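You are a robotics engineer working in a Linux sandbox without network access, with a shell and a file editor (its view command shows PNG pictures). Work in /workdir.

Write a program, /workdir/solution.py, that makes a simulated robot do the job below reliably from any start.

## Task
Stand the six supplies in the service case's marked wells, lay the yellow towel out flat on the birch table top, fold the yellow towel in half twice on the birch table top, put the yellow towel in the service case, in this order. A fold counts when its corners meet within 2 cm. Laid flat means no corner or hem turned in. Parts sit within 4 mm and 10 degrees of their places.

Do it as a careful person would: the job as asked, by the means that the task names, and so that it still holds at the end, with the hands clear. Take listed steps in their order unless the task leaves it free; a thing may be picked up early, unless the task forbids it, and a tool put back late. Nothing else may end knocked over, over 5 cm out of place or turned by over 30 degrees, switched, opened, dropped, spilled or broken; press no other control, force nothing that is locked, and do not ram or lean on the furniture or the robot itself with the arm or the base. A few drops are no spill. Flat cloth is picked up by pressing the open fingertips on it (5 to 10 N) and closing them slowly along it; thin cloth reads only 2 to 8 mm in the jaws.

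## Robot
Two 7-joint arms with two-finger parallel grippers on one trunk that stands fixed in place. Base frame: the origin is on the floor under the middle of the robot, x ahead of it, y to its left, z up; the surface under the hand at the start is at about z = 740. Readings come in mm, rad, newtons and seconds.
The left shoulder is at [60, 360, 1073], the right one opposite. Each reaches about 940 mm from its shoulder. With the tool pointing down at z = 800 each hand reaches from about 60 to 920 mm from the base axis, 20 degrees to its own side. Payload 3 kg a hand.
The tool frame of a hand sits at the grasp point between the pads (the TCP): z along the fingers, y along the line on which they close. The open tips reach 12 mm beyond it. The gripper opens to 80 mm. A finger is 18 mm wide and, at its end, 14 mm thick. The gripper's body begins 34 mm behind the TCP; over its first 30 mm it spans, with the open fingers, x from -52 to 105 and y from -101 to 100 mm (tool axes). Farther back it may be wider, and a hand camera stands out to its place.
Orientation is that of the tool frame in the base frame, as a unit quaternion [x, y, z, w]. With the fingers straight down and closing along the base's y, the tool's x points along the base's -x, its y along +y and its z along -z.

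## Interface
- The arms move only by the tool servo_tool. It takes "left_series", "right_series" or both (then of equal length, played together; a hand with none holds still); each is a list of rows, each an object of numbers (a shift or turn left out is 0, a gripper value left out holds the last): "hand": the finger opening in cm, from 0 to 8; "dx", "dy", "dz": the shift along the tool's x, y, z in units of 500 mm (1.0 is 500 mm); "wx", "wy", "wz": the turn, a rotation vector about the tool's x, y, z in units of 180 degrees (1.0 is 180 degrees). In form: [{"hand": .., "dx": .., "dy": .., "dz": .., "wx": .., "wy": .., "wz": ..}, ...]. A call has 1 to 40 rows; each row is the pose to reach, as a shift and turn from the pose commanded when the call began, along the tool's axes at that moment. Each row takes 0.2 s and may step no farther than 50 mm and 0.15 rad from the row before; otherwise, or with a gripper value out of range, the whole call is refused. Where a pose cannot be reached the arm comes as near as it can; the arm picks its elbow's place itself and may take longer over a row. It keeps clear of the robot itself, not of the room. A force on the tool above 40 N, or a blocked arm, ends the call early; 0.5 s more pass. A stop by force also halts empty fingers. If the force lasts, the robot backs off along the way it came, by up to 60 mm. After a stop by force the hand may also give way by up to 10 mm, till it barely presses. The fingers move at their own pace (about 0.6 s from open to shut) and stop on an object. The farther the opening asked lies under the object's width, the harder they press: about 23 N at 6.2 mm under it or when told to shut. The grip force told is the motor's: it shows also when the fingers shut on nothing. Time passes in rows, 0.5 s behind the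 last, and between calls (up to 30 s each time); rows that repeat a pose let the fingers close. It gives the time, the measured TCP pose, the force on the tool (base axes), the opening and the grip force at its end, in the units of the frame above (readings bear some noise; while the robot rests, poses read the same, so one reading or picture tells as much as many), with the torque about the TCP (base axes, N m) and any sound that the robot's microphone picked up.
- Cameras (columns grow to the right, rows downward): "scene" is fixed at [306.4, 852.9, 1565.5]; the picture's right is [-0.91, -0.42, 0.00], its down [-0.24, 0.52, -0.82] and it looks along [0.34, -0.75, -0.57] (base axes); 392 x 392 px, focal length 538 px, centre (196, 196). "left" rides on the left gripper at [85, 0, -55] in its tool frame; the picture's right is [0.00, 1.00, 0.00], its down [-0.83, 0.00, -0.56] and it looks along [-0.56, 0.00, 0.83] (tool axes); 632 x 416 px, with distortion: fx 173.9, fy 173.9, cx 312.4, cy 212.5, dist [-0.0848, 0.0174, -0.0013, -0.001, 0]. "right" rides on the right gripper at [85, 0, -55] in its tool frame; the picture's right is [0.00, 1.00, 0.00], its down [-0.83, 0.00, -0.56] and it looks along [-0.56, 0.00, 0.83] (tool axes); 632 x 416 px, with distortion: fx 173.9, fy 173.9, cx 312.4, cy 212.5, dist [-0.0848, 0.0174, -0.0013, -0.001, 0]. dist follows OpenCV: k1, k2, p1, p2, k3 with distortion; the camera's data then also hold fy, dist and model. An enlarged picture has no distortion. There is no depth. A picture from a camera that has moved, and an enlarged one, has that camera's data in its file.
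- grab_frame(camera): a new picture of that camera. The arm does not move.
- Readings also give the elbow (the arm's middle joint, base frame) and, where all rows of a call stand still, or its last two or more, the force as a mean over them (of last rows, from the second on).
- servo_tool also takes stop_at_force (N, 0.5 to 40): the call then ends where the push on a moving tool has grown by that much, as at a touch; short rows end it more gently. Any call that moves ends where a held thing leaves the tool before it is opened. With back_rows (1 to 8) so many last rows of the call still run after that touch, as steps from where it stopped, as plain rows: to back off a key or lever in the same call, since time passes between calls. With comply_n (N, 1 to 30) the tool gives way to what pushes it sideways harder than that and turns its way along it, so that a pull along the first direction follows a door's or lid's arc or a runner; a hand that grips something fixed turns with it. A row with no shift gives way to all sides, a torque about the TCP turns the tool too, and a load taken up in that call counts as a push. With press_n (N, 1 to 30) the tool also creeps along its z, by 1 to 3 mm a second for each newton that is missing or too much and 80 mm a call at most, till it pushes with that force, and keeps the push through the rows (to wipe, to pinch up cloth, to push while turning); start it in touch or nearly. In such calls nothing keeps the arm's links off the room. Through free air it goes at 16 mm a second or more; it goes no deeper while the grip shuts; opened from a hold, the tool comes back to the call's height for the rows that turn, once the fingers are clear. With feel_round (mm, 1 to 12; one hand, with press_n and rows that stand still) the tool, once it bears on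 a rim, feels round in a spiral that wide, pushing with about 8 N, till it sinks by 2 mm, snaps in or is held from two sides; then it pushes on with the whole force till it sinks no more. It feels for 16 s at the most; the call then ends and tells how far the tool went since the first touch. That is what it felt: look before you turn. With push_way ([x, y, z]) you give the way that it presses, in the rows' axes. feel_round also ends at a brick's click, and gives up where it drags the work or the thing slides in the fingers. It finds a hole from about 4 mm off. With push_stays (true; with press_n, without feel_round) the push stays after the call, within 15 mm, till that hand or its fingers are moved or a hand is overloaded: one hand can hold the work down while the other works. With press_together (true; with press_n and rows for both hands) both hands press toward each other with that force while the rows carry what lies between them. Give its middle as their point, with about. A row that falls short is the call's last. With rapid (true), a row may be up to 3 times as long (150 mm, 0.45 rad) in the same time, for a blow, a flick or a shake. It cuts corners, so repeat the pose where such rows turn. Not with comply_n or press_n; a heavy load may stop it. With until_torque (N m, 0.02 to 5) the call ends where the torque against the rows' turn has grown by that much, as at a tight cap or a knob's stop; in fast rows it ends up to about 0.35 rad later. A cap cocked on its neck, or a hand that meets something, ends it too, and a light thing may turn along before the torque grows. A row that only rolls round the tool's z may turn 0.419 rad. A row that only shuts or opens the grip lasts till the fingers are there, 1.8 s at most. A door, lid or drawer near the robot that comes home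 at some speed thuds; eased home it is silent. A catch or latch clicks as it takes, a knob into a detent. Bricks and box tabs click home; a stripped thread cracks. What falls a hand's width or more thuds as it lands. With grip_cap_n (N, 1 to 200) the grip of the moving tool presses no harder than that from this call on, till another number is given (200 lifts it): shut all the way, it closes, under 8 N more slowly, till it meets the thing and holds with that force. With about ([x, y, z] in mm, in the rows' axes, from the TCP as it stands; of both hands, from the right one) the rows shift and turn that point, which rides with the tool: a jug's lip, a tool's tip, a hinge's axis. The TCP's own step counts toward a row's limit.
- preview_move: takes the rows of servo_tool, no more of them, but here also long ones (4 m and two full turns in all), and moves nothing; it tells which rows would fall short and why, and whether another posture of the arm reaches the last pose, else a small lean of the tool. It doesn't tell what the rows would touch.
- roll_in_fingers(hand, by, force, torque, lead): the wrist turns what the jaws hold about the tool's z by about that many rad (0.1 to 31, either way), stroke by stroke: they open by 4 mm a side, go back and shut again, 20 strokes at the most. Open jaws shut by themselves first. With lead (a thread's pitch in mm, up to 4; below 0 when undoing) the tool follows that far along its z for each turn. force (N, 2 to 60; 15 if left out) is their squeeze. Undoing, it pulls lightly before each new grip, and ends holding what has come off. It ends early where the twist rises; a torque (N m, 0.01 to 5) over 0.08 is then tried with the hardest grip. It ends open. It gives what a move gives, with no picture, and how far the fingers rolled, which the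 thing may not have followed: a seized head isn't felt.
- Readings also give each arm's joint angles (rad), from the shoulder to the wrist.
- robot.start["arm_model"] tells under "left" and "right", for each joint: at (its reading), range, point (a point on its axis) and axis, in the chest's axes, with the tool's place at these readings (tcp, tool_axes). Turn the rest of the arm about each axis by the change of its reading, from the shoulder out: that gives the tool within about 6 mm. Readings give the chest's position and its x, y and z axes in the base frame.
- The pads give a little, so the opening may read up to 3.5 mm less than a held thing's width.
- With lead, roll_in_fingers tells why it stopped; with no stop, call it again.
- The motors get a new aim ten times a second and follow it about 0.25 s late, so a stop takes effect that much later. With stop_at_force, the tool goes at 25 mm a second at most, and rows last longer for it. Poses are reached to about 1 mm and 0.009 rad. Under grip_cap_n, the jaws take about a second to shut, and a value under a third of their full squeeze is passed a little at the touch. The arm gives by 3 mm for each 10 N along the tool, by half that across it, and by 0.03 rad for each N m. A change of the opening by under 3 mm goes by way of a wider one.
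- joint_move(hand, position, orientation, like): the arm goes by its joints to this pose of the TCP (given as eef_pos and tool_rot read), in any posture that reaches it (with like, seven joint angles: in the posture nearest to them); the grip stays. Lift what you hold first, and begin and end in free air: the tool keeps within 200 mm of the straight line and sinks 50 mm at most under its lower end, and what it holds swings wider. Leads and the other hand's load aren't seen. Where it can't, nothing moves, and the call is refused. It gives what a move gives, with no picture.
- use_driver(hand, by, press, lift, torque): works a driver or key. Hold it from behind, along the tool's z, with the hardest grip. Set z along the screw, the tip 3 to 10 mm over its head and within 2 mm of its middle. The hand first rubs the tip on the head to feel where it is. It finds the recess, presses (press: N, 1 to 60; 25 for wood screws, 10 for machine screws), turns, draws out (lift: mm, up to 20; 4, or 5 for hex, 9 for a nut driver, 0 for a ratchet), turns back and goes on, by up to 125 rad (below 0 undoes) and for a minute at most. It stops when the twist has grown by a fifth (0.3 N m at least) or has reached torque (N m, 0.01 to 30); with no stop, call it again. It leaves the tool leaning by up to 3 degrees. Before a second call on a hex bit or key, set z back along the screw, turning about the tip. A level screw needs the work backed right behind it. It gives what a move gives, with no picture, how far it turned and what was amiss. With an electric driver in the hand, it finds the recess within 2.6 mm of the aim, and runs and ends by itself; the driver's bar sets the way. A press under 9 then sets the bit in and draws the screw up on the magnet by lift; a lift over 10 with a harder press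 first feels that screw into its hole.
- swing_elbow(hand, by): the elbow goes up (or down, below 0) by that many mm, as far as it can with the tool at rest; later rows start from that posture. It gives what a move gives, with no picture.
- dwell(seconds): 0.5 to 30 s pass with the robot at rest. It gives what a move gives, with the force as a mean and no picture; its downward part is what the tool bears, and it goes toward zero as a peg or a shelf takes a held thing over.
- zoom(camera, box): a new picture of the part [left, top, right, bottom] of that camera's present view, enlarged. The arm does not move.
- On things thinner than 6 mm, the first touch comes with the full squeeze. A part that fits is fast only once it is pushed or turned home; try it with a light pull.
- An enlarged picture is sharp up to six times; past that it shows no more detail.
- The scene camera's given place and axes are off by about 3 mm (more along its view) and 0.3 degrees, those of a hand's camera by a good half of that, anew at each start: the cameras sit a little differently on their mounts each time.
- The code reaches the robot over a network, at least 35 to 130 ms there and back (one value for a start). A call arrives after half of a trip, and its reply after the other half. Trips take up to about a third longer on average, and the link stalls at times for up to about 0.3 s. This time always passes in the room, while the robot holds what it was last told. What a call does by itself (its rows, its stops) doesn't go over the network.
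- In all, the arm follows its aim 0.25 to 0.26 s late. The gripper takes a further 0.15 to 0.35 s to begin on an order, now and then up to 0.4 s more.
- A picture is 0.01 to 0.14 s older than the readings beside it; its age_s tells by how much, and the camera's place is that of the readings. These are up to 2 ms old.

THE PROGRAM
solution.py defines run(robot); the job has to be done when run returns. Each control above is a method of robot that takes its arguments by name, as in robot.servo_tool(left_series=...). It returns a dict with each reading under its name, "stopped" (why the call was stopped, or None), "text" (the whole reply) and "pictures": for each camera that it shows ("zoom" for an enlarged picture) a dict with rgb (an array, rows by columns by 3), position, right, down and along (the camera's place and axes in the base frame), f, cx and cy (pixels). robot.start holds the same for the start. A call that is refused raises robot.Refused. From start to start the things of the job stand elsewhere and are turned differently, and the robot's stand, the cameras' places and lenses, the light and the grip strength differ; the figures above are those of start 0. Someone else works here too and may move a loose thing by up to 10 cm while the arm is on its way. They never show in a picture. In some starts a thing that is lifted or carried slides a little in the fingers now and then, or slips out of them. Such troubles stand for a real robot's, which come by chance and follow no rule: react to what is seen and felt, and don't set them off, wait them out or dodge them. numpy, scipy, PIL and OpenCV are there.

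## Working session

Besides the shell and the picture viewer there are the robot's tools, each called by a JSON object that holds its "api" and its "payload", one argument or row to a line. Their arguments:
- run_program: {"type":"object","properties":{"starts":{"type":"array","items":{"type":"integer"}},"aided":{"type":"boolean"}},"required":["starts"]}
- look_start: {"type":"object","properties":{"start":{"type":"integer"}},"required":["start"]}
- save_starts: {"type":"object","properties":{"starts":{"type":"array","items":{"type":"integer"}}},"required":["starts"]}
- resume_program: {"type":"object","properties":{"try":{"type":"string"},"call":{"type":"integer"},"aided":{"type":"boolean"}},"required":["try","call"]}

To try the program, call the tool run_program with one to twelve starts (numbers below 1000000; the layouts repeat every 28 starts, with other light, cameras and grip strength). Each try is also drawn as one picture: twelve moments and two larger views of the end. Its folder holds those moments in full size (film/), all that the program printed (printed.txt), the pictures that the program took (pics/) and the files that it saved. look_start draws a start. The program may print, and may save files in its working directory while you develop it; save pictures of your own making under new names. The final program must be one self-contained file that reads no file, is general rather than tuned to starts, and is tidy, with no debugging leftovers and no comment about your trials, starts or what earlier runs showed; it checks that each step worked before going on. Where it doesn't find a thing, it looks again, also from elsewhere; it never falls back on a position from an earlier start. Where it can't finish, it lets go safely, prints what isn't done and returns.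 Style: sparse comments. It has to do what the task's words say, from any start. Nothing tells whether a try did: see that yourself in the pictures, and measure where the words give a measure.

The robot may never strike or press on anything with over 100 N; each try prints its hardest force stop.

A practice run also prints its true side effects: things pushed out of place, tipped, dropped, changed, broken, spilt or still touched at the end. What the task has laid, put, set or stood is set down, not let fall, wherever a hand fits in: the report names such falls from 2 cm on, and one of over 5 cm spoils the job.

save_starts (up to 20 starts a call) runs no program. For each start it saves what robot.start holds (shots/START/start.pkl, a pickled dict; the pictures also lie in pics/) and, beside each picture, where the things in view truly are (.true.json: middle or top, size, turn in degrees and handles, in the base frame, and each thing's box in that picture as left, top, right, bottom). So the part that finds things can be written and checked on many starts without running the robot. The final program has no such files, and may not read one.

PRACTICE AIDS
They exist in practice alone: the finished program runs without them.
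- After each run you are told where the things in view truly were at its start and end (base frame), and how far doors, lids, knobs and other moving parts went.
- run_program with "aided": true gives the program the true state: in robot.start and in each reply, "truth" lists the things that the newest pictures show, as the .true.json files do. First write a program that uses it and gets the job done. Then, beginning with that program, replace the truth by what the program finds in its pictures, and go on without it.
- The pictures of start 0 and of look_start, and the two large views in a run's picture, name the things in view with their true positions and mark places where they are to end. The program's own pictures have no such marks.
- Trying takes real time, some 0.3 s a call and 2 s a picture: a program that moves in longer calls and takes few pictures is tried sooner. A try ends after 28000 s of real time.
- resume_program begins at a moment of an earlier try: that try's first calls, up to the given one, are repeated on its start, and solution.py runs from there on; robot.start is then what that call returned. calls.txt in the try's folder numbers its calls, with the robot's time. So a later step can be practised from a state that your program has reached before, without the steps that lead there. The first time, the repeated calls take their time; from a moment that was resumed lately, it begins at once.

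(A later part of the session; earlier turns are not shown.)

```bash
cd /workdir && cat src/a_motion.py src/e_outline.py src/dbg.py
```

```text
"""Packs the service case: six supplies into their wells, then the towel, spread out and folded twice."""
import itertools
from collections import namedtuple

import cv2
import numpy as np
from scipy import ndimage, optimize
from scipy.spatial.transform import Rotation as Rot

HANDS = ("left", "right")
OTHER = {"left": "right", "right": "left"}
SIDE = {"left": 1.0, "right": -1.0}
SHOULDER = {h: np.array([60.0, 360.0 * SIDE[h], 1073.0]) for h in HANDS}
UP = np.array([0.0, 0.0, 1.0])
FLIP = np.diag([-1.0, 1.0, -1.0])
TABLE = 740.0
TIP = 12.3
CRUISE = TABLE + 215


class Failed(Exception):
    pass


def vec(*parts):
    return np.hstack(parts).astype(float)


def norm(v):
    return np.linalg.norm(v, axis=-1)


def unit(v):
    v = np.asarray(v, float)
    return v / np.maximum(norm(v), 1e-9)[..., None]


def heading(v):
    return float(np.degrees(np.arctan2(v[1], v[0])))


def toward(deg):
    return np.array([np.cos(np.radians(deg)), np.sin(np.radians(deg))])


def wrap(deg, period=360.0):
    return (deg + period / 2) % period - period / 2


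def ori(yaw=0.0, pitch=0.0, roll=0.0):
    """Tool axes: fingers down, leaning by pitch toward the heading yaw; the camera is behind them."""
    return Rot.from_euler("ZYX", [yaw, -pitch, roll], degrees=True).as_matrix() @ FLIP


def angles(r):
    return Rot.from_matrix(r @ FLIP).as_euler("ZYX", degrees=True) * [1, -1, 1]


def wrist_turn(hand, p, yaw):
    """The last joint's angle for a hand at p; it works from about -200 to 110 degrees."""
    return wrap(SIDE[hand] * (yaw - heading(p[:2] - SHOULDER[hand][:2])) + 45) - 45


def stretch(hand, p, r):
    """Distance from shoulder to wrist; the straight arm measures 719 mm."""
    flange = p - 207 * r[:, 2] - SHOULDER[hand]
    return norm(flange - 88 * unit(flange - (flange @ r[:, 2]) * r[:, 2]))


def in_reach(hand, p, r):
    near = norm(p[:2] - SHOULDER[hand][:2])
    return near > 200 and 215 < stretch(hand, p, r) < 707 and -198 < wrist_turn(hand, p, angles(r)[0]) < 108


def turn_between(a, b):
    return Rot.from_matrix(a.T @ b).as_rotvec()


def blend(a, b, t):
    return a[0] + t * (b[0] - a[0]), a[1] @ Rot.from_rotvec(t * turn_between(a[1], b[1])).as_matrix()


class Rig:
    """Moves to poses given in the base frame, on top of the robot's relative rows."""

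    def __init__(self, robot):
        self.robot = robot
        self.last = robot.start
        self.aim = {h: self.pose(h) for h in HANDS}

    def pose(self, hand):
        return vec(self.last[hand + "_eef_pos"]), Rot.from_quat(self.last[hand + "_tool_rot"]).as_matrix()

    def at(self, hand):
        return self.pose(hand)[0]

    def gap(self, hand):
        return self.last[hand + "_finger_gap"]

    def joints(self, hand):
        return vec(self.last[hand + "_joint angles"])

    def force(self, hand):
        return vec(self.last.get(hand + "_mean force") or self.last[hand + "_wrist_force"])

    def rows(self, hand, track):
        p0, r0 = self.aim[hand]
        rows = []
        for p, r, gap in track:
            step = vec(r0.T @ (p - p0) / 500, turn_between(r0, r) / np.pi)
            rows.append(dict(zip(("dx", "dy", "dz", "wx", "wy", "wz"), map(float, step))))
            if gap is not None:
                rows[-1]["hand"] = float(np.clip(gap / 10, 0, 8))
        return rows

    def play(self, tracks, **options):
        """Runs lists of (position, axes, opening); returns why they stopped early, or None."""
        count = max(len(t) for t in tracks.values())
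        for first in range(0, count, 40):
            part = {h: t[first:first + 40] for h, t in tracks.items()}
            self.last = self.robot.servo_tool(**{h + "_series": self.rows(h, t) for h, t in part.items()}, **options)
            stopped = self.last["stopped"]
            for hand, track in part.items():
                self.follow(hand, track[-1][:2], bool(stopped) or "press_n" in options or "comply_n" in options)
            if stopped:
                return stopped
            if any(norm(self.aim[h][0] - t[-1][0]) > 9 or norm(turn_between(self.aim[h][1], t[-1][1])) > 0.019
                   for h, t in part.items()):
                break
        return None

    def follow(self, hand, aim, lost):
        p, r = self.pose(hand)
        p = p - 0.25 * UP * self.force(hand)[2] * (abs(self.force(hand)[2]) > 2.5)
        off, twist = norm(p - aim[0]), norm(turn_between(aim[1], r))
        shift = 1.0 if lost or off > 3 else 0.25
        self.aim[hand] = (aim[0] + shift * (p - aim[0]), blend(aim, (p, r), 1.0 if twist > 0.02 else 0.2)[1])

    def path(self, ways, step=40.0, turn=0.13, hold=0, **options):
        """Moves the hands together through their waypoints (position, axes, opening); None keeps a value."""
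        now = {h: self.aim[h] for h in ways}
        tracks = {h: [] for h in ways}
        for k in range(max(len(w) for w in ways.values())):
            goals = {}
            for hand, way in ways.items():
                p, r, gap = way[min(k, len(way) - 1)]
                goals[hand] = (now[hand][0] if p is None else vec(p), now[hand][1] if r is None else r, gap)
            count = int(np.ceil(max(max(norm(g[0] - now[h][0]) / step, norm(turn_between(now[h][1], g[1])) / turn, 1)
                                    for h, g in goals.items())))
            for hand, goal in goals.items():
                tracks[hand] += [(*blend(now[hand], goal, (i + 1) / count), goal[2]) for i in range(count)]
                now[hand] = goal[:2]
        return self.play({h: t + t[-1:] * hold for h, t in tracks.items()}, **options)

    def go(self, goals, **options):
        return self.path({h: [g] for h, g in goals.items()}, **options)

    def move(self, hand, p=None, r=None, gap=None, **options):
        return self.go({hand: (p, r, gap)}, **options)

    def shift(self, hand, by, **options):
        return self.move(hand, self.aim[hand][0] + by, **options)

    def settle(self, hand, p, r):
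        """Takes out what is left of the pose error."""
        for _ in range(3):
            if norm(self.at(hand) - p) < 0.4 and norm(turn_between(self.pose(hand)[1], r)) < 0.006:
                break
            self.aim[hand] = self.pose(hand)
            self.move(hand, p, r)

    def arc(self, hand, p, r, gap=None, height=CRUISE):
        """Waypoints that rise, swing about the shoulder with the wrist turning the way it can, and end above p."""
        def polar(q, axes):
            reach, (yaw, pitch, roll) = q[:2] - SHOULDER[hand][:2], angles(axes)
            return vec(norm(reach), heading(reach), max(q[2], height), wrist_turn(hand, q, yaw), pitch, roll)

        way = []
        for far, bearing, z, turn, pitch, roll in np.linspace(polar(*self.aim[hand]), polar(vec(p), r), 4):
            q = vec(SHOULDER[hand][:2] + far * toward(bearing), z)
            way.append((q, ori(bearing + SIDE[hand] * turn, pitch, roll), gap if way else None))
        return way

    def travel(self, hand, p, r, gap=None, height=CRUISE, **options):
        for swivel in (1.2, 0):
            way = self.arc(hand, p, r, gap, height)
            stopped = self.path({hand: way}, **options)
            if not stopped and (norm(self.at(hand) - way[-1][0]) > 8 or (abs(self.joints(hand)[[2, 4]]) > [swivel, 1.6]).any()):
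                self.untangle(hand, *way[-1][:2])
            if not stopped and norm(self.aim[hand][0] - p) > 2:
                stopped = self.move(hand, p, r, gap, **options)
            if stopped or abs(self.joints(hand)[2]) < 1.7:
                break
            log('  flipped', hand, wrists(self))
        return stopped

    def untangle(self, hand, p, r):
        """Goes to a pose by the joints, into the plain elbow-up posture."""
        like = [-SIDE[hand] * np.radians(heading(p - SHOULDER[hand])), 0.3, 0, 1.7, 0, 1.1,
                np.radians(wrist_turn(hand, p, angles(r)[0]))]
        try:
            self.last = self.robot.joint_move(hand=hand, position=p.tolist(), like=[float(a) for a in like],
                                              orientation=Rot.from_matrix(r).as_quat().tolist())
        except self.robot.Refused:
            return
        self.aim[hand] = self.pose(hand)

    def park(self, hand):
        p = vec(400, 560 * SIDE[hand], TABLE + 300)
        if norm(self.at(hand) - p) > 30:
            self.travel(hand, p, ori(), 80)

    def wait(self, seconds):
        self.last = self.robot.dwell(seconds=seconds)

TOWEL = 313.0
Hold = namedtuple("Hold", "tip inward worth")


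def yellow(view):
    return view.tint[..., 1] - view.tint[..., 0] > 0.55


class Outline:
    """The rim of the largest yellow patch as it lies on the table: counter-clockwise, a point each millimetre."""

    def __init__(self, view, z=TABLE + 2):
        rims = cv2.findContours(np.uint8(yellow(view)), cv2.RETR_EXTERNAL, cv2.CHAIN_APPROX_NONE)[0]
        pixels = max(rims, key=cv2.contourArea, default=np.zeros((1, 1, 2)))[:, 0]
        self.whole = pixels.min() > 0 and (pixels.max(0) + 1 < view.rgb.shape[1::-1]).all()
        rim = view.on_plane(ndimage.gaussian_filter1d(np.float32(pixels), 0.8, 0, mode="wrap"), z)[:, :2]
        run = np.cumsum(norm(rim - np.roll(rim, 1, 0)))
        self.points = np.column_stack([np.interp(np.arange(max(run[-1], 1)), run, c) for c in rim.T])
        self.area = cv2.contourArea(np.float32(self.points))
        self.middle = (self.points.min(0) + self.points.max(0)) / 2
        self.radius = abs(self.points - self.middle).max()

    def bend(self, span):
        """The rim's turn at each point in degrees, between chords of that length."""
        p = self.points @ [1, 1j]
        return np.degrees(np.angle((np.roll(p, -span) - p) * np.conj(p - np.roll(p, span))))

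    def corners(self):
        """Points that jut out; a true corner is sharp and keeps its right angle, where a fold is rounded."""
        fine, middle, wide = (self.bend(span) for span in (4, 12, 35))
        peaks = np.flatnonzero((middle > 20) & (middle == ndimage.maximum_filter1d(middle, 25, mode="wrap")))
        sharp = ndimage.maximum_filter1d(fine, 5, mode="wrap")
        worth = ramp(sharp, 25, 65) * ramp(abs(middle - 90), 50, 15) * ramp(abs(wide - 92), 60, 18)
        along = unit(np.roll(self.points, -35, 0) - np.roll(self.points, 35, 0))
        return [Hold(self.points[k], vec(-along[k, 1], along[k, 0]), worth[k]) for k in peaks]

    def farthest(self, outward):
        reach = self.points @ outward
        return Hold(self.points[reach > reach.max() - 1.5].mean(0) + 0.7 * outward, -outward, 1.0)

    def point(self, outward):
        """The corner that juts out farthest this way."""
        tip = self.farthest(outward).tip
        return Hold(tip, unit(self.points[norm(self.points - tip) < 55].mean(0) - tip), 1.0)

    def hem(self, tip, way):
        """The rim's direction from a corner, on the side that leads most nearly this way."""
        rim = np.roll(self.points, -norm(self.points - tip).argmin(), 0)
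        along = max(unit(rim[[55, -55]] - rim[[8, -8]]), key=lambda chord: chord @ way)
        return along if along @ way > 0.8 else way

    def polygon(self):
        """Indices of the three or four rim points that span the most area, counter-clockwise."""
        marks = np.unique((self.points @ toward(np.arange(0, 360, 15))).argmax(0))
        best = np.array(max(itertools.combinations(marks, min(4, len(marks))),
                            key=lambda four: cv2.contourArea(np.float32(self.points[list(four)]))))
        sides = unit(np.roll(self.points[best], -1, 0) - self.points[best])
        return best[(sides * np.roll(sides, 1, 0)).sum(1) < 0.85]

    def vertices(self):
        """The polygon's points; their worth tells how well the rim there shows a flat, square corner."""
        marks, near, wide = self.polygon(), ndimage.maximum_filter1d(self.bend(12), 7, mode="wrap"), self.bend(35)
        tips = self.points[marks]
        inward = unit(unit(np.roll(tips, 1, 0) - tips) + unit(np.roll(tips, -1, 0) - tips))
        worth = 1 - np.maximum(abs(near[marks] - 86) / 44, abs(wide[marks] - 88) / 32)
        return [Hold(*parts) for parts in zip(tips, inward, worth)]

    def dents(self):
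        """Where a side falls back from the line between its corners."""
        marks = self.polygon()
        for first, last in zip(marks, np.roll(marks, -1)):
            side = np.roll(self.points, -first, 0)[:(last - first) % len(self.points)]
            inward = toward(heading(side[-1] - side[0]) + 90)
            depth = (side - side[0]) @ inward
            if depth.max() > 15:
                yield Hold(side[depth.argmax()], inward, 0.0)

    def size(self):
        """Width and length of the smallest rectangle around it."""
        return np.sort(cv2.minAreaRect(np.float32(self.points))[1])

    def side(self, outward):
        """The middle of the side that faces this way."""
        tips = self.points[self.polygon()]
        along = max(unit(np.roll(tips, -1, 0) - tips), key=lambda a: vec(a[1], -a[0]) @ outward)
        inward = vec(-along[1], along[0])
        band = self.points[self.points @ inward < (self.points @ inward).min() + 35]
        run = band @ along
        half = (run.min() + run.max()) / 2
        return Hold(half * along + (band[abs(run - half) < 30] @ inward).mean() * inward, inward, np.ptp(run))



import time, pickle
_log = open('log.txt', 'w')
def log(*a): print(*a, file=_log, flush=True)
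def thing(rep, name):
    for t in rep.get('truth', []):
        if t['name'] == name: return t
def brief(g, h):
    r = g.last
    return f"t={r['time_s']} p={r[h+'_eef_pos']} F={g.force(h)} gap={r[h+'_finger_gap']} gf={r[h+'_grasp_force']} {(r['stopped'] or '')[:90]}"
def tws(g):
    t = thing(g.last, 'yellow towel')
    return t and f"own={[[int(a) for a in k] for k in t['own_corners']]} open={t['lies_open']} top={t['top_z']} " + str({k: v for k, v in t.items() if k not in ('name', 'centre', 'corners', 'own_corners', 'lies_open', 'top_z')} or '')
def own(g): return np.array(thing(g.last, 'yellow towel')['own_corners'])
class Spy:
    def __init__(s, robot):
        s._r = robot; s.start = robot.start; s.Refused = robot.Refused; s.n = 0; s.zooms = 0; s.all = {t['name']: t for t in robot.start.get('truth') or [] if 'centre' in t}; s.truth = robot.start.get('truth')
    def true(s, sup):
        return s.all.get({'air duster': 'air duster can', 'screen cleaner': 'screen cleaner bottle', 'swab tube': 'foam swab tube', 'thermal paste': 'thermal paste jar', 'fan oil': 'fan oil bottle', 'solder tube': 'solder coil tube'}[sup.name])
    def err(s, sup, p):
        t = s.true(sup)
        return None if t is None or p is None else (p[:2] - t['centre'][:2]).round(1).tolist()
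    def __getattr__(s, name):
        f = getattr(s._r, name)
        def call(**kw):
            try: rep = f(**kw)
            except s._r.Refused as e:
                log('   REFUSED', name, e); raise
            s.n += 1; s.zooms += name == 'zoom'
            s.truth = rep.get('truth') or s.truth
            for t in rep.get('truth') or []:
                if 'centre' in t: s.all[t['name']] = t
            if name not in ('zoom', 'grab_frame', 'preview_move'):
                extra = [l for l in rep['text'].split('\n') if l and not l.startswith(('left_', 'right_', 'chest', 'time_s', 'left joints', 'right joints', 'stops so far', 'hardest press'))]
                if extra: log(f'   [{s.n}]', ' | '.join(extra)[:330])
            return rep
        return call
def proj(c, P):
    Q = (np.atleast_2d(P) - c['position']) @ np.array([c['right'], c['down'], c['along']]).T
    x, y = Q[:, 0] / Q[:, 2], Q[:, 1] / Q[:, 2]
    return np.c_[x * c['f'] + c['cx'], y * c['f'] + c['cy']]
def peek(g, h, P, yaw=0, pitch=0, dist=170, half=45):
    R = ori(yaw, pitch)
    p = vec(P) - dist * R @ [-0.563, 0, 0.826] - R @ [85, 0, -55]
    g.move(h, p, R, 80)
    g.robot.zoom(camera=h, box=[int(312 - 1.5 * half), 212 - half, int(312 + 1.5 * half), 212 + half])
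def inhand(g, h, s):
    t = g.robot.true(s); p, r = g.pose(h); d = vec(t['centre']) - p; y = angles(r)[0]
    log('    inhand', round(d[:2] @ toward(y), 1), round(d[:2] @ toward(y + 90), 1), round(d[2], 1), 'tilt', t['tilt'], 'gap', g.gap(h))
def towel_truth(g): return g.robot.all['yellow towel']
def own(g): return np.array(towel_truth(g)['own_corners'])
def off(g, p):
    d = norm(own(g)[:, :2] - p[:2]); return f'c{d.argmin()}:{d.min():.0f}'
def tws(g):
    t = towel_truth(g)
    return f"own={[[int(a) for a in k] for k in t['own_corners']]} open={t['lies_open']} top={t['top_z']} ".replace(', ', ',') + str({k: v for k, v in t.items() if k not in ('name', 'centre', 'corners', 'own_corners', 'lies_open', 'top_z', 'box')} or '')
_notes = []
def note(g, o):
    _notes.append((g.robot.zooms, o.points, towel_truth(g))); pickle.dump(_notes, open('notes.pkl', 'wb'))
    log(f'view[{g.robot.n}] t={g.last["time_s"]} area={o.area / TOWEL ** 2:.3f}', tws(g))
def begin(robot):
    robot = Spy(robot)
    g = Rig(robot); e = Eyes(g)
    g.path({h: g.arc(h, vec(350, 200 * SIDE[h], 850), ori(0, -10), 80) + [(vec(350, 200 * SIDE[h], 850), None, None)] for h in HANDS})
    for h in HANDS: e.calibrate(h)
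    return robot, g, e
def case_truth(robot):
    t = [t for t in robot.start['truth'] if t['name'] == 'service case']
    return next((u['centre'] for u in t if 'centre' in u), None) or vec(t[0]['top'])[:2] + [0, 43]
def guarded(f, *a):
    import traceback
    try: return f(*a)
    except Exception: log(traceback.format_exc()[-500:])
def rel(g, tag=''):
    l, r = g.at('left'), g.at('right'); m = (l + r) / 2; u = unit(vec((l - r)[:2], 0)); K = own(g)
    Q = (K - m) @ np.array([np.cross(u, UP), u, UP]).T
    log('   rel' + tag, str(Q.round().astype(int).tolist()).replace(' ', ''), pairs(g))
def pairs(g):
    K = own(g); return 'pairs=' + str([int(round(norm(K[a] - K[b]))) for a, b in ((0, 1), (2, 3), (1, 2), (0, 3), (0, 2), (1, 3))]).replace(' ', '')
def resume(robot):
    robot = Spy(robot); pics = {}
    for c in ('left', 'right', 'scene'):
        rep = robot.grab_frame(camera=c); pics.update(rep['pictures'])
    robot.start = dict(robot.dwell(seconds=0.5), pictures=pics, truth=rep['truth'])
    g = Rig(robot); e = Eyes(g)
    key = tuple(round(float(a)) for a in pics['scene']['position'])
    if key in CAL:
        for h, v in zip(HANDS, CAL[key]): e.offset[h], e.cast[h] = vec(v[:3]), vec(v[3:])
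    else: log('no calibration', key)
    return robot, g, e, Frame(case_truth(robot), 0)
def closeup(g, hands=('right',)):
    for h in hands: g.robot.zoom(camera=h, box=[212, 195, 412, 330])
def folder(robot):
    robot, g, e, case = resume(robot)
    global table_edge
    table_edge = lambda eyes: case(-385, 0)[0]
    T = Folder(g, e, case, bench_points(case)); T.where = own(g)[:, :2].mean(0)
    return g, e, case, T
def state(g, tag, h): log(tag, g.at(h).round(), g.gap(h), str(own(g).astype(int).tolist()).replace(' ', ''), pairs(g))
def housed(case): return np.vstack([bench_points(case)] + [supply_points(s, vec(case(s.well), FLOOR), UP) for s in SUPPLIES])
def wrists(g): return str([[int(a) for a in np.degrees(g.joints(h)[[2, 4, 5]])] for h in HANDS]).replace(' ', '')
```

```bash
cd /workdir && cat src/b_vision.py src/c_find.py; cat src/e11.py src/e20.py src/e31.py src/e36.py; cat w.sh f.sh ed.py; nproc; uptime
```

```text
LENS = np.array([85.0, 0.0, -55.0])
LENS_AXES = np.array([[0.0, 1.0, 0.0], [-0.826, 0.0, -0.563], [-0.563, 0.0, 0.826]])
WOOD_TINT = np.array([0.2, 0.34])
PADS_SEEN = np.array([0.4, 29.5, 105.65])


def ramp(value, low, high):
    return np.clip((value - low) / (high - low), 0, 1)


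def grid(centre, half, step):
    """Points of a square raster; the first index runs along x."""
    ticks = np.arange(-half, half + step / 2, step)
    return np.stack(np.meshgrid(ticks, ticks, indexing="ij"), -1) + centre[:2]


def lifted(xy, z):
    return np.concatenate([xy, np.full(np.shape(xy)[:-1] + (1,), float(z))], -1)


def tint_of(rgb):
    level = np.log(rgb.astype(np.float32) + 4)
    return level[..., :2] - level[..., 1:]


class View:
    """An undistorted picture with its camera."""

    def __init__(self, picture, offset, cast):
        self.rgb = np.asarray(picture["rgb"])
        self.axes = np.array([picture["right"], picture["down"], picture["along"]], float)
        self.origin = picture["position"] + offset @ self.axes
        self.f, self.middle = picture["f"], vec(picture["cx"], picture["cy"]) - 0.5
        self.tint = tint_of(cv2.GaussianBlur(self.rgb, (0, 0), 0.8)) - np.float32(cast)

    def project(self, points):
        q = (points - self.origin) @ self.axes.T
        return self.middle + self.f * q[..., :2] / np.maximum(q[..., 2:], 1)

    def on_plane(self, pixels, z):
        ray = lifted((np.asarray(pixels, float) - self.middle) / self.f, 1) @ self.axes
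        return self.origin + ray * (z - self.origin[2]) / ray[..., 2:]

    def read(self, image, points, outside=0.0):
        pixels = self.project(points)
        return ndimage.map_coordinates(image, [pixels[..., 1], pixels[..., 0]], order=1, cval=outside)

    def likeness(self, tint, least=0.55):
        """How far each pixel has this hue, with at least that share of its strength."""
        along, across = self.tint @ unit(tint), self.tint @ unit([-tint[1], tint[0]])
        stray = np.degrees(np.abs(np.arctan2(across, along)))
        width = 12 if min(tint) > 0.18 else 25
        return ramp(along / norm(tint), least - 0.15, least + 0.15) * ramp(stray, width + 4, width - 4)

    def bare(self):
        """Pixels that show the bare birch."""
        red = self.rgb[..., 0]
        wood = (norm(self.tint - WOOD_TINT) < 0.18) | ((red > 248) & (abs(self.tint[..., 1] - 0.3) < 0.18))
        return np.float32(wood & (red > 0.4 * np.percentile(red, 85)))


def blobs(mask, count, least=25):
    """The pixels (column, row) of the largest patches."""
    _, labels, stats, _ = cv2.connectedComponentsWithStats(np.uint8(mask))
    largest = 1 + np.argsort(-stats[1:, 4])[:count]
    return [np.argwhere(labels == k)[:, ::-1] for k in largest if stats[k, 4] >= least]


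class Eyes:
    def __init__(self, rig):
        self.rig = rig
        self.offset = {h: np.zeros(3) for h in HANDS}
        self.cast = {h: np.zeros(2) for h in HANDS}

    def snap(self, hand, low, high):
        """An enlarged picture between two corners, given as slopes from the optical axis."""
        lens = self.rig.robot.start["pictures"][hand]
        size = vec(np.shape(lens["rgb"])[1::-1])
        low, high = (vec(lens["cx"], lens["cy"]) + lens["f"] * vec(corner) for corner in (low, high))
        low = np.clip(low, 0, size - 40)
        box = vec(low, np.clip(high, low + 40, size))
        reply = self.rig.robot.zoom(camera=hand, box=[int(b) for b in box])
        return View(reply["pictures"]["zoom"], self.offset[hand], self.cast[hand])

    def look(self, hand, point, radius):
        p, r = self.rig.pose(hand)
        q = LENS_AXES @ (r.T @ (point - p) - LENS)
        slope, half = np.arctan2(q[:2], q[2]), np.arctan2(radius, np.hypot(q[:2], q[2]))
        return self.snap(hand, *np.tan(np.clip([slope - half, slope + half], -1.2, 1.2)))

    def look_from(self, hand, eye, yaw, point, radius, alone=True):
        """Brings the camera to eye, or as near as it reaches, with the point in view above the fingers."""
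        for _ in range(30):
            to = point - eye
            r = ori(yaw, np.clip(np.degrees(np.arctan2(to[:2] @ toward(yaw), -to[2])) - 20, -35, 25))
            if stretch(hand, eye - r @ LENS, r) < 690:
                break
            eye = eye + vec(15 * unit(SHOULDER[hand][:2] - eye[:2]), 0)
        if alone:
            self.rig.park(OTHER[hand])
        self.rig.travel(hand, eye - r @ LENS, r, 80)
        return self.look(hand, point, radius)

    def calibrate(self, hand):
        """Over bare table: the colour cast from the wood, the camera's seat from the open fingertips."""
        view = self.snap(hand, (-0.55, -0.2), (0.55, 0.5))
        u, v = np.meshgrid(np.arange(0.28, 0.5, 0.0005), np.arange(0.18, 0.4, 0.0005))
        inner, top = [], []
        for side in (-1, 1):
            red = view.read(np.float32(view.rgb[..., 0]), view.origin + 100 * np.dstack([side * u, v, u * 0 + 1]) @ view.axes)
            dark, light = np.percentile(red, [5, 70])
            parts, _ = ndimage.label(red < (dark + light) / 2)
            pad = parts == np.bincount(parts[parts > 0], minlength=2).argmax()
            if light < 1.6 * dark or pad[0].any() or pad[:, 0].any():
                return False
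            inner.append(u[0, np.argmax(pad.sum(0) > 30)])
            top.append(v[np.argmax(pad.sum(1) > 50), 0])
        depth = self.rig.gap(hand) / sum(inner)
        offset = PADS_SEEN - depth * vec((inner[1] - inner[0]) / 2, np.mean(top), 1)
        cast = np.median(view.tint[:len(view.tint) // 2].reshape(-1, 2), 0) - WOOD_TINT
        log('calib', hand, offset.round(2), cast.round(2))
        if norm(offset) > 15 or norm(cast) > 0.25:
            return False
        self.offset[hand], self.cast[hand] = offset, self.cast[hand] + cast
        return True


Supply = namedtuple("Supply", "name tint radius label neck cap height well")
SUPPLIES = (
    Supply("air duster", (-0.45, -0.5), 17.5, 67, 75, 10, 98, (64, 118.4)),
    Supply("screen cleaner", (-0.62, 0.55), 15, 55, 63, 8.7, 82, (2, 120.5)),
    Supply("swab tube", (0.2, 1.35), 10.5, 66, 73, 9.5, 85, (64, 76.4)),
    Supply("thermal paste", (0.65, 1.0), 13.5, 27, 34, 12.5, 46, (-58, 78)),
    Supply("fan oil", (1.15, 0.15), 12, 39, 47, 7, 66, (-58, 120.5)),
    Supply("solder tube", (0.42, -0.63), 9, 53, 60, 8, 72, (2, 76.5)),
)
Sighting = namedtuple("Sighting", "score foot axis")
FLOOR, DECK, RIM = TABLE + 7, TABLE + 28.5, TABLE + 33


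class Frame:
    """A place and a heading on the table."""

    def __init__(self, origin, yaw):
        self.origin, self.yaw = vec(origin)[:2], yaw
        self.axes = np.array([toward(yaw), toward(yaw + 90)])

    def __call__(self, *local):
        return self.origin + np.asarray(local[0] if len(local) == 1 else local, float) @ self.axes

    def local(self, points):
        return (np.asarray(points)[..., :2] - self.origin) @ self.axes.T

    @classmethod
    def through(cls, local, world):
        a, b = (np.asarray(p, float) @ [1, 1j] for p in (local, world))
        yaw = np.degrees(np.angle(np.sum((b - b.mean()) * np.conj(a - a.mean()))))
        return cls(np.mean(world, 0) - cls((0, 0), yaw)(np.mean(local, 0)), yaw)


def ring_score(view, shade, supply, places):
    circle = toward(np.arange(0, 360, 10)).T
    total = 0
    for extra, weight in ((2.3, 1), (-1.2, -1), (5.8, -1)):
        total = total + weight * view.read(shade, lifted(places[..., None, :] + (supply.radius + extra) * circle, DECK))
    return np.clip(total, 0, 1).mean(-1)


def ring_shade(view, supply):
    light = view.rgb.max(-1).astype(np.float32)
    return view.likeness(supply.tint, 0.35) * light / np.maximum(ndimage.maximum_filter(light, 7), 1)


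def find_ring(view, supply, near, reach):
    shade = ring_shade(view, supply)
    for half, step in ((reach, 1.5), (1.6, 0.2)):
        places = grid(near, half, step).reshape(-1, 2)
        score = ring_score(view, shade, supply, places)
        near = places[score.argmax()]
    return near, score.max()


def colour_edges(view, supply, foot, axis):
    """Points on the outline of a supply's label and cap, with their outward directions."""
    sight = unit(foot + axis * supply.height / 2 - view.origin)
    side = unit(np.cross(axis, sight))
    front = np.cross(axis, side)
    turn = np.radians(np.linspace(-75, 75, 9))[:, None]
    spoke, tangent = np.cos(turn) * front + np.sin(turn) * side, np.cos(turn) * side - np.sin(turn) * front
    upward = unit(np.cross(tangent, sight))
    upward *= np.sign(upward @ axis)[:, None]
    points, normals = [], []
    for radius, low, high, near in ((supply.radius, 5, supply.label, 1),
                                    (supply.cap, supply.neck + 1, supply.height, np.sign(sight @ axis))):
        points += [radius * spoke + low * axis, near * radius * spoke + high * axis]
        normals += [-upward, upward]
        for way in (side, -side):
            points.append(radius * way + np.linspace(low + 2, high - 2, 9)[:, None] * axis)
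            normals.append(np.tile(way, (9, 1)))
    return np.vstack(points), np.vstack(normals)


def outline_score(sights, supply, foot, axis, margin, shifts=0):
    score = 0
    for view, shade in sights:
        points, normals = colour_edges(view, supply, foot, axis)
        inside, outside = (view.read(shade, foot + shifts + points + way * margin * normals) for way in (-1, 1))
        score = score + (inside * (1 - outside)).mean(-1) / len(sights)
    return score


def slide_supply(sights, supply, foot, axis, reach):
    """Slides the supply's outline sideways till it matches the pictures best."""
    for half, step, margin in ((reach, 3, 4), (4, 1, 1.8), (1.2, 0.2, 0.9)):
        shifts = lifted(grid(np.zeros(2), half, step).reshape(-1, 1, 2), 0)
        score = outline_score(sights, supply, foot, axis, margin, shifts)
        foot = foot + shifts[score > score.max() - 0.005, 0].mean(0)
    return Sighting(outline_score(sights, supply, foot, axis, 1.8), foot, axis)


def turn_supply(sights, supply, middle, yaw, rise):
    """Fits place and direction in space, which takes two views."""
    def pose(v):
        axis = vec(toward(v[3]) * np.cos(np.radians(v[4])), np.sin(np.radians(v[4])))
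        return v[:3] - axis * supply.height / 2, axis

    best = vec(middle, yaw, rise)
    for margin in (5, 3, 1.8):
        simplex = np.vstack([best, best + 1.6 * margin * np.eye(5)])
        best = optimize.minimize(lambda v: -outline_score(sights, supply, *pose(v), margin), best, method="Nelder-Mead",
                                 options={"initial_simplex": simplex, "maxfev": 110}).x
    return Sighting(outline_score(sights, supply, *pose(best), 1.8), *pose(best))


def best_of(sightings):
    return max(sightings, key=lambda s: s.score, default=Sighting(0.0, None, None))


def find_standing(views, supply, z=TABLE):
    sights = [(view, view.likeness(supply.tint)) for view in views]
    return best_of(slide_supply(sights, supply, vec(view.on_plane(pixels.mean(0), z + share * supply.height)[:2], z), UP, 24)
                   for view, shade in sights for pixels in blobs(shade > 0.5, 5) for share in (0.4, 0.9))


def find_fallen(views, supply):
    sights = [(view, view.likeness(supply.tint)) for view in views]
    guesses = []
    for view, shade in sights:
        for pixels in blobs(shade > 0.5, 5):
            for z, (yaw, rise), along in itertools.product(
                    TABLE + supply.radius + np.arange(0, 70, 12), [(y, 0) for y in range(0, 360, 20)] + [(0, 90)],
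                    (0.12, -0.38)):
                axis = UP if rise else vec(toward(yaw), 0)
                middle = view.on_plane(pixels.mean(0), z) + along * supply.height * axis
                score = outline_score(sights, supply, middle - axis * supply.height / 2, axis, 5)
                guesses.append((score, middle, yaw, rise))
    guesses.sort(key=lambda guess: -guess[0])
    fits = [turn_supply(sights, supply, *guess[1:]) for guess in guesses[:6]]
    score, foot, axis = best_of(fit for fit in fits if TABLE - 6 < fit.foot[2] < TABLE + 90)
    if score and axis[2] > 0.9:
        foot, axis = foot + (axis - UP) * supply.height / 2, UP
    return Sighting(score, foot, axis)


def find_case(view, housed):
    """The case's frame, from its empty wells' rings and the supplies in the others, and the wells that bear it out."""
    marks = []
    for supply in SUPPLIES:
        if supply in housed:
            seen = find_standing([view], supply, FLOOR)
            found = [(seen.foot[:2], seen.score)] if seen.score else []
        else:
            mask = ndimage.binary_closing(view.likeness(supply.tint, 0.35) > 0.5, iterations=2)
            found = [find_ring(view, supply, view.on_plane(pixels.mean(0), DECK), 15) for pixels in blobs(mask, 6)]
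        log('   mark', supply.name, supply in housed, [round(float(f[1]), 2) for f in found if f[1] > .2])
        marks += [(supply, place) for place, score in found if score > 0.3]
    best = {}
    for (a, p), (b, q) in itertools.combinations(marks, 2):
        if a != b:
            frame = Frame.through([a.well, b.well], [p, q])
            best = max(best, {s: place for s, place in marks if norm(frame(s.well) - place) < 5}, key=len)
    if len(best) < 4:
        return None, []
    return Frame.through([s.well for s in best], list(best.values())), list(best)


def housed(case): return np.vstack([bench_points(case)] + [supply_points(s, vec(case(s.well), FLOOR), UP) for s in SUPPLIES])
def run(robot):
    robot, g, e = begin(robot)
    case = Frame(case_truth(robot), 0)
    T = Folder(g, e, case, housed(case)); bh = T.best_hem
    def limited(o):
        if g.last['time_s'] > 620: raise Failed('time')
        return bh(o)
    T.best_hem = limited
    def go():
        for _ in range(3):
            if T.fold() and T.pack(): log('PACKED'); break
    try: go()
    except Failed as f: log(f)
_run = run
def run(robot):
    robot = Spy(robot); guarded(_run, robot); log('END', robot.n)
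def run(robot):
    g, e, case, T = folder(robot); T.obstacles = housed(case); T.where = vec(towel_truth(g)['centre'][:2])
    def go():
        o = T.overview(); T.folded(o, 317, 12, .93)
        done = T.quarter(o); T.release(24); log(done and T.pack())
    guarded(go)
def run(robot):
    g, e, case, T = folder(robot); T.obstacles = housed(case); T.where = vec(towel_truth(g)['centre'][:2])
    tr = T.take_ridge; n = []
    def once(*a):
        n.append(0)
        if len(n) > 2: raise Failed('two')
        return tr(*a)
    T.take_ridge = once
    def go():
        o = T.overview(); T.folded(o, 317, 12, .93)
        done = T.quarter(o); T.release(24); T.folded(T.overview(), 159, 12, .93)
    guarded(go)
python3 wl.py $@ | sed 's/worth //; s/[()]//g; s/, / /g; s/folded? //; s/grip [^ ]* [^ ]* //; s/ \[H H\]//g; s/\(taken\| in\) \[[^]]*\] \([0-9.]*\) [^ ]*/\1 \2/g; s/row [0-9]* row [0-9]*: //g; s/ at its end 1 is at the shoulder//g' | cut -c1-300
cat runs/$1_*/log.txt | sed 's/the force on the tool.*//; s/open=.*//; s/hand out of reach, approached as far as the arm can//; s/ //g' | cut -c1-130 | tr '\n' ' '; echo
def sub(path, a, b):
    path = 'src/' + path + '.py'; s = open(path).read(); assert s.count(a) == 1, (path, a, s.count(a)); open(path, 'w').write(s.replace(a, b))
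def cut(path, a, b, new):
    path = 'src/' + path + '.py'; s = open(path).read(); i = s.index(a); j = s.index(b, i) if b else len(s); open(path, 'w').write(s[:i] + new + s[j:])
2
 06:32:21 up 15:07,  0 users,  load average: 0.00, 0.00, 0.00
```

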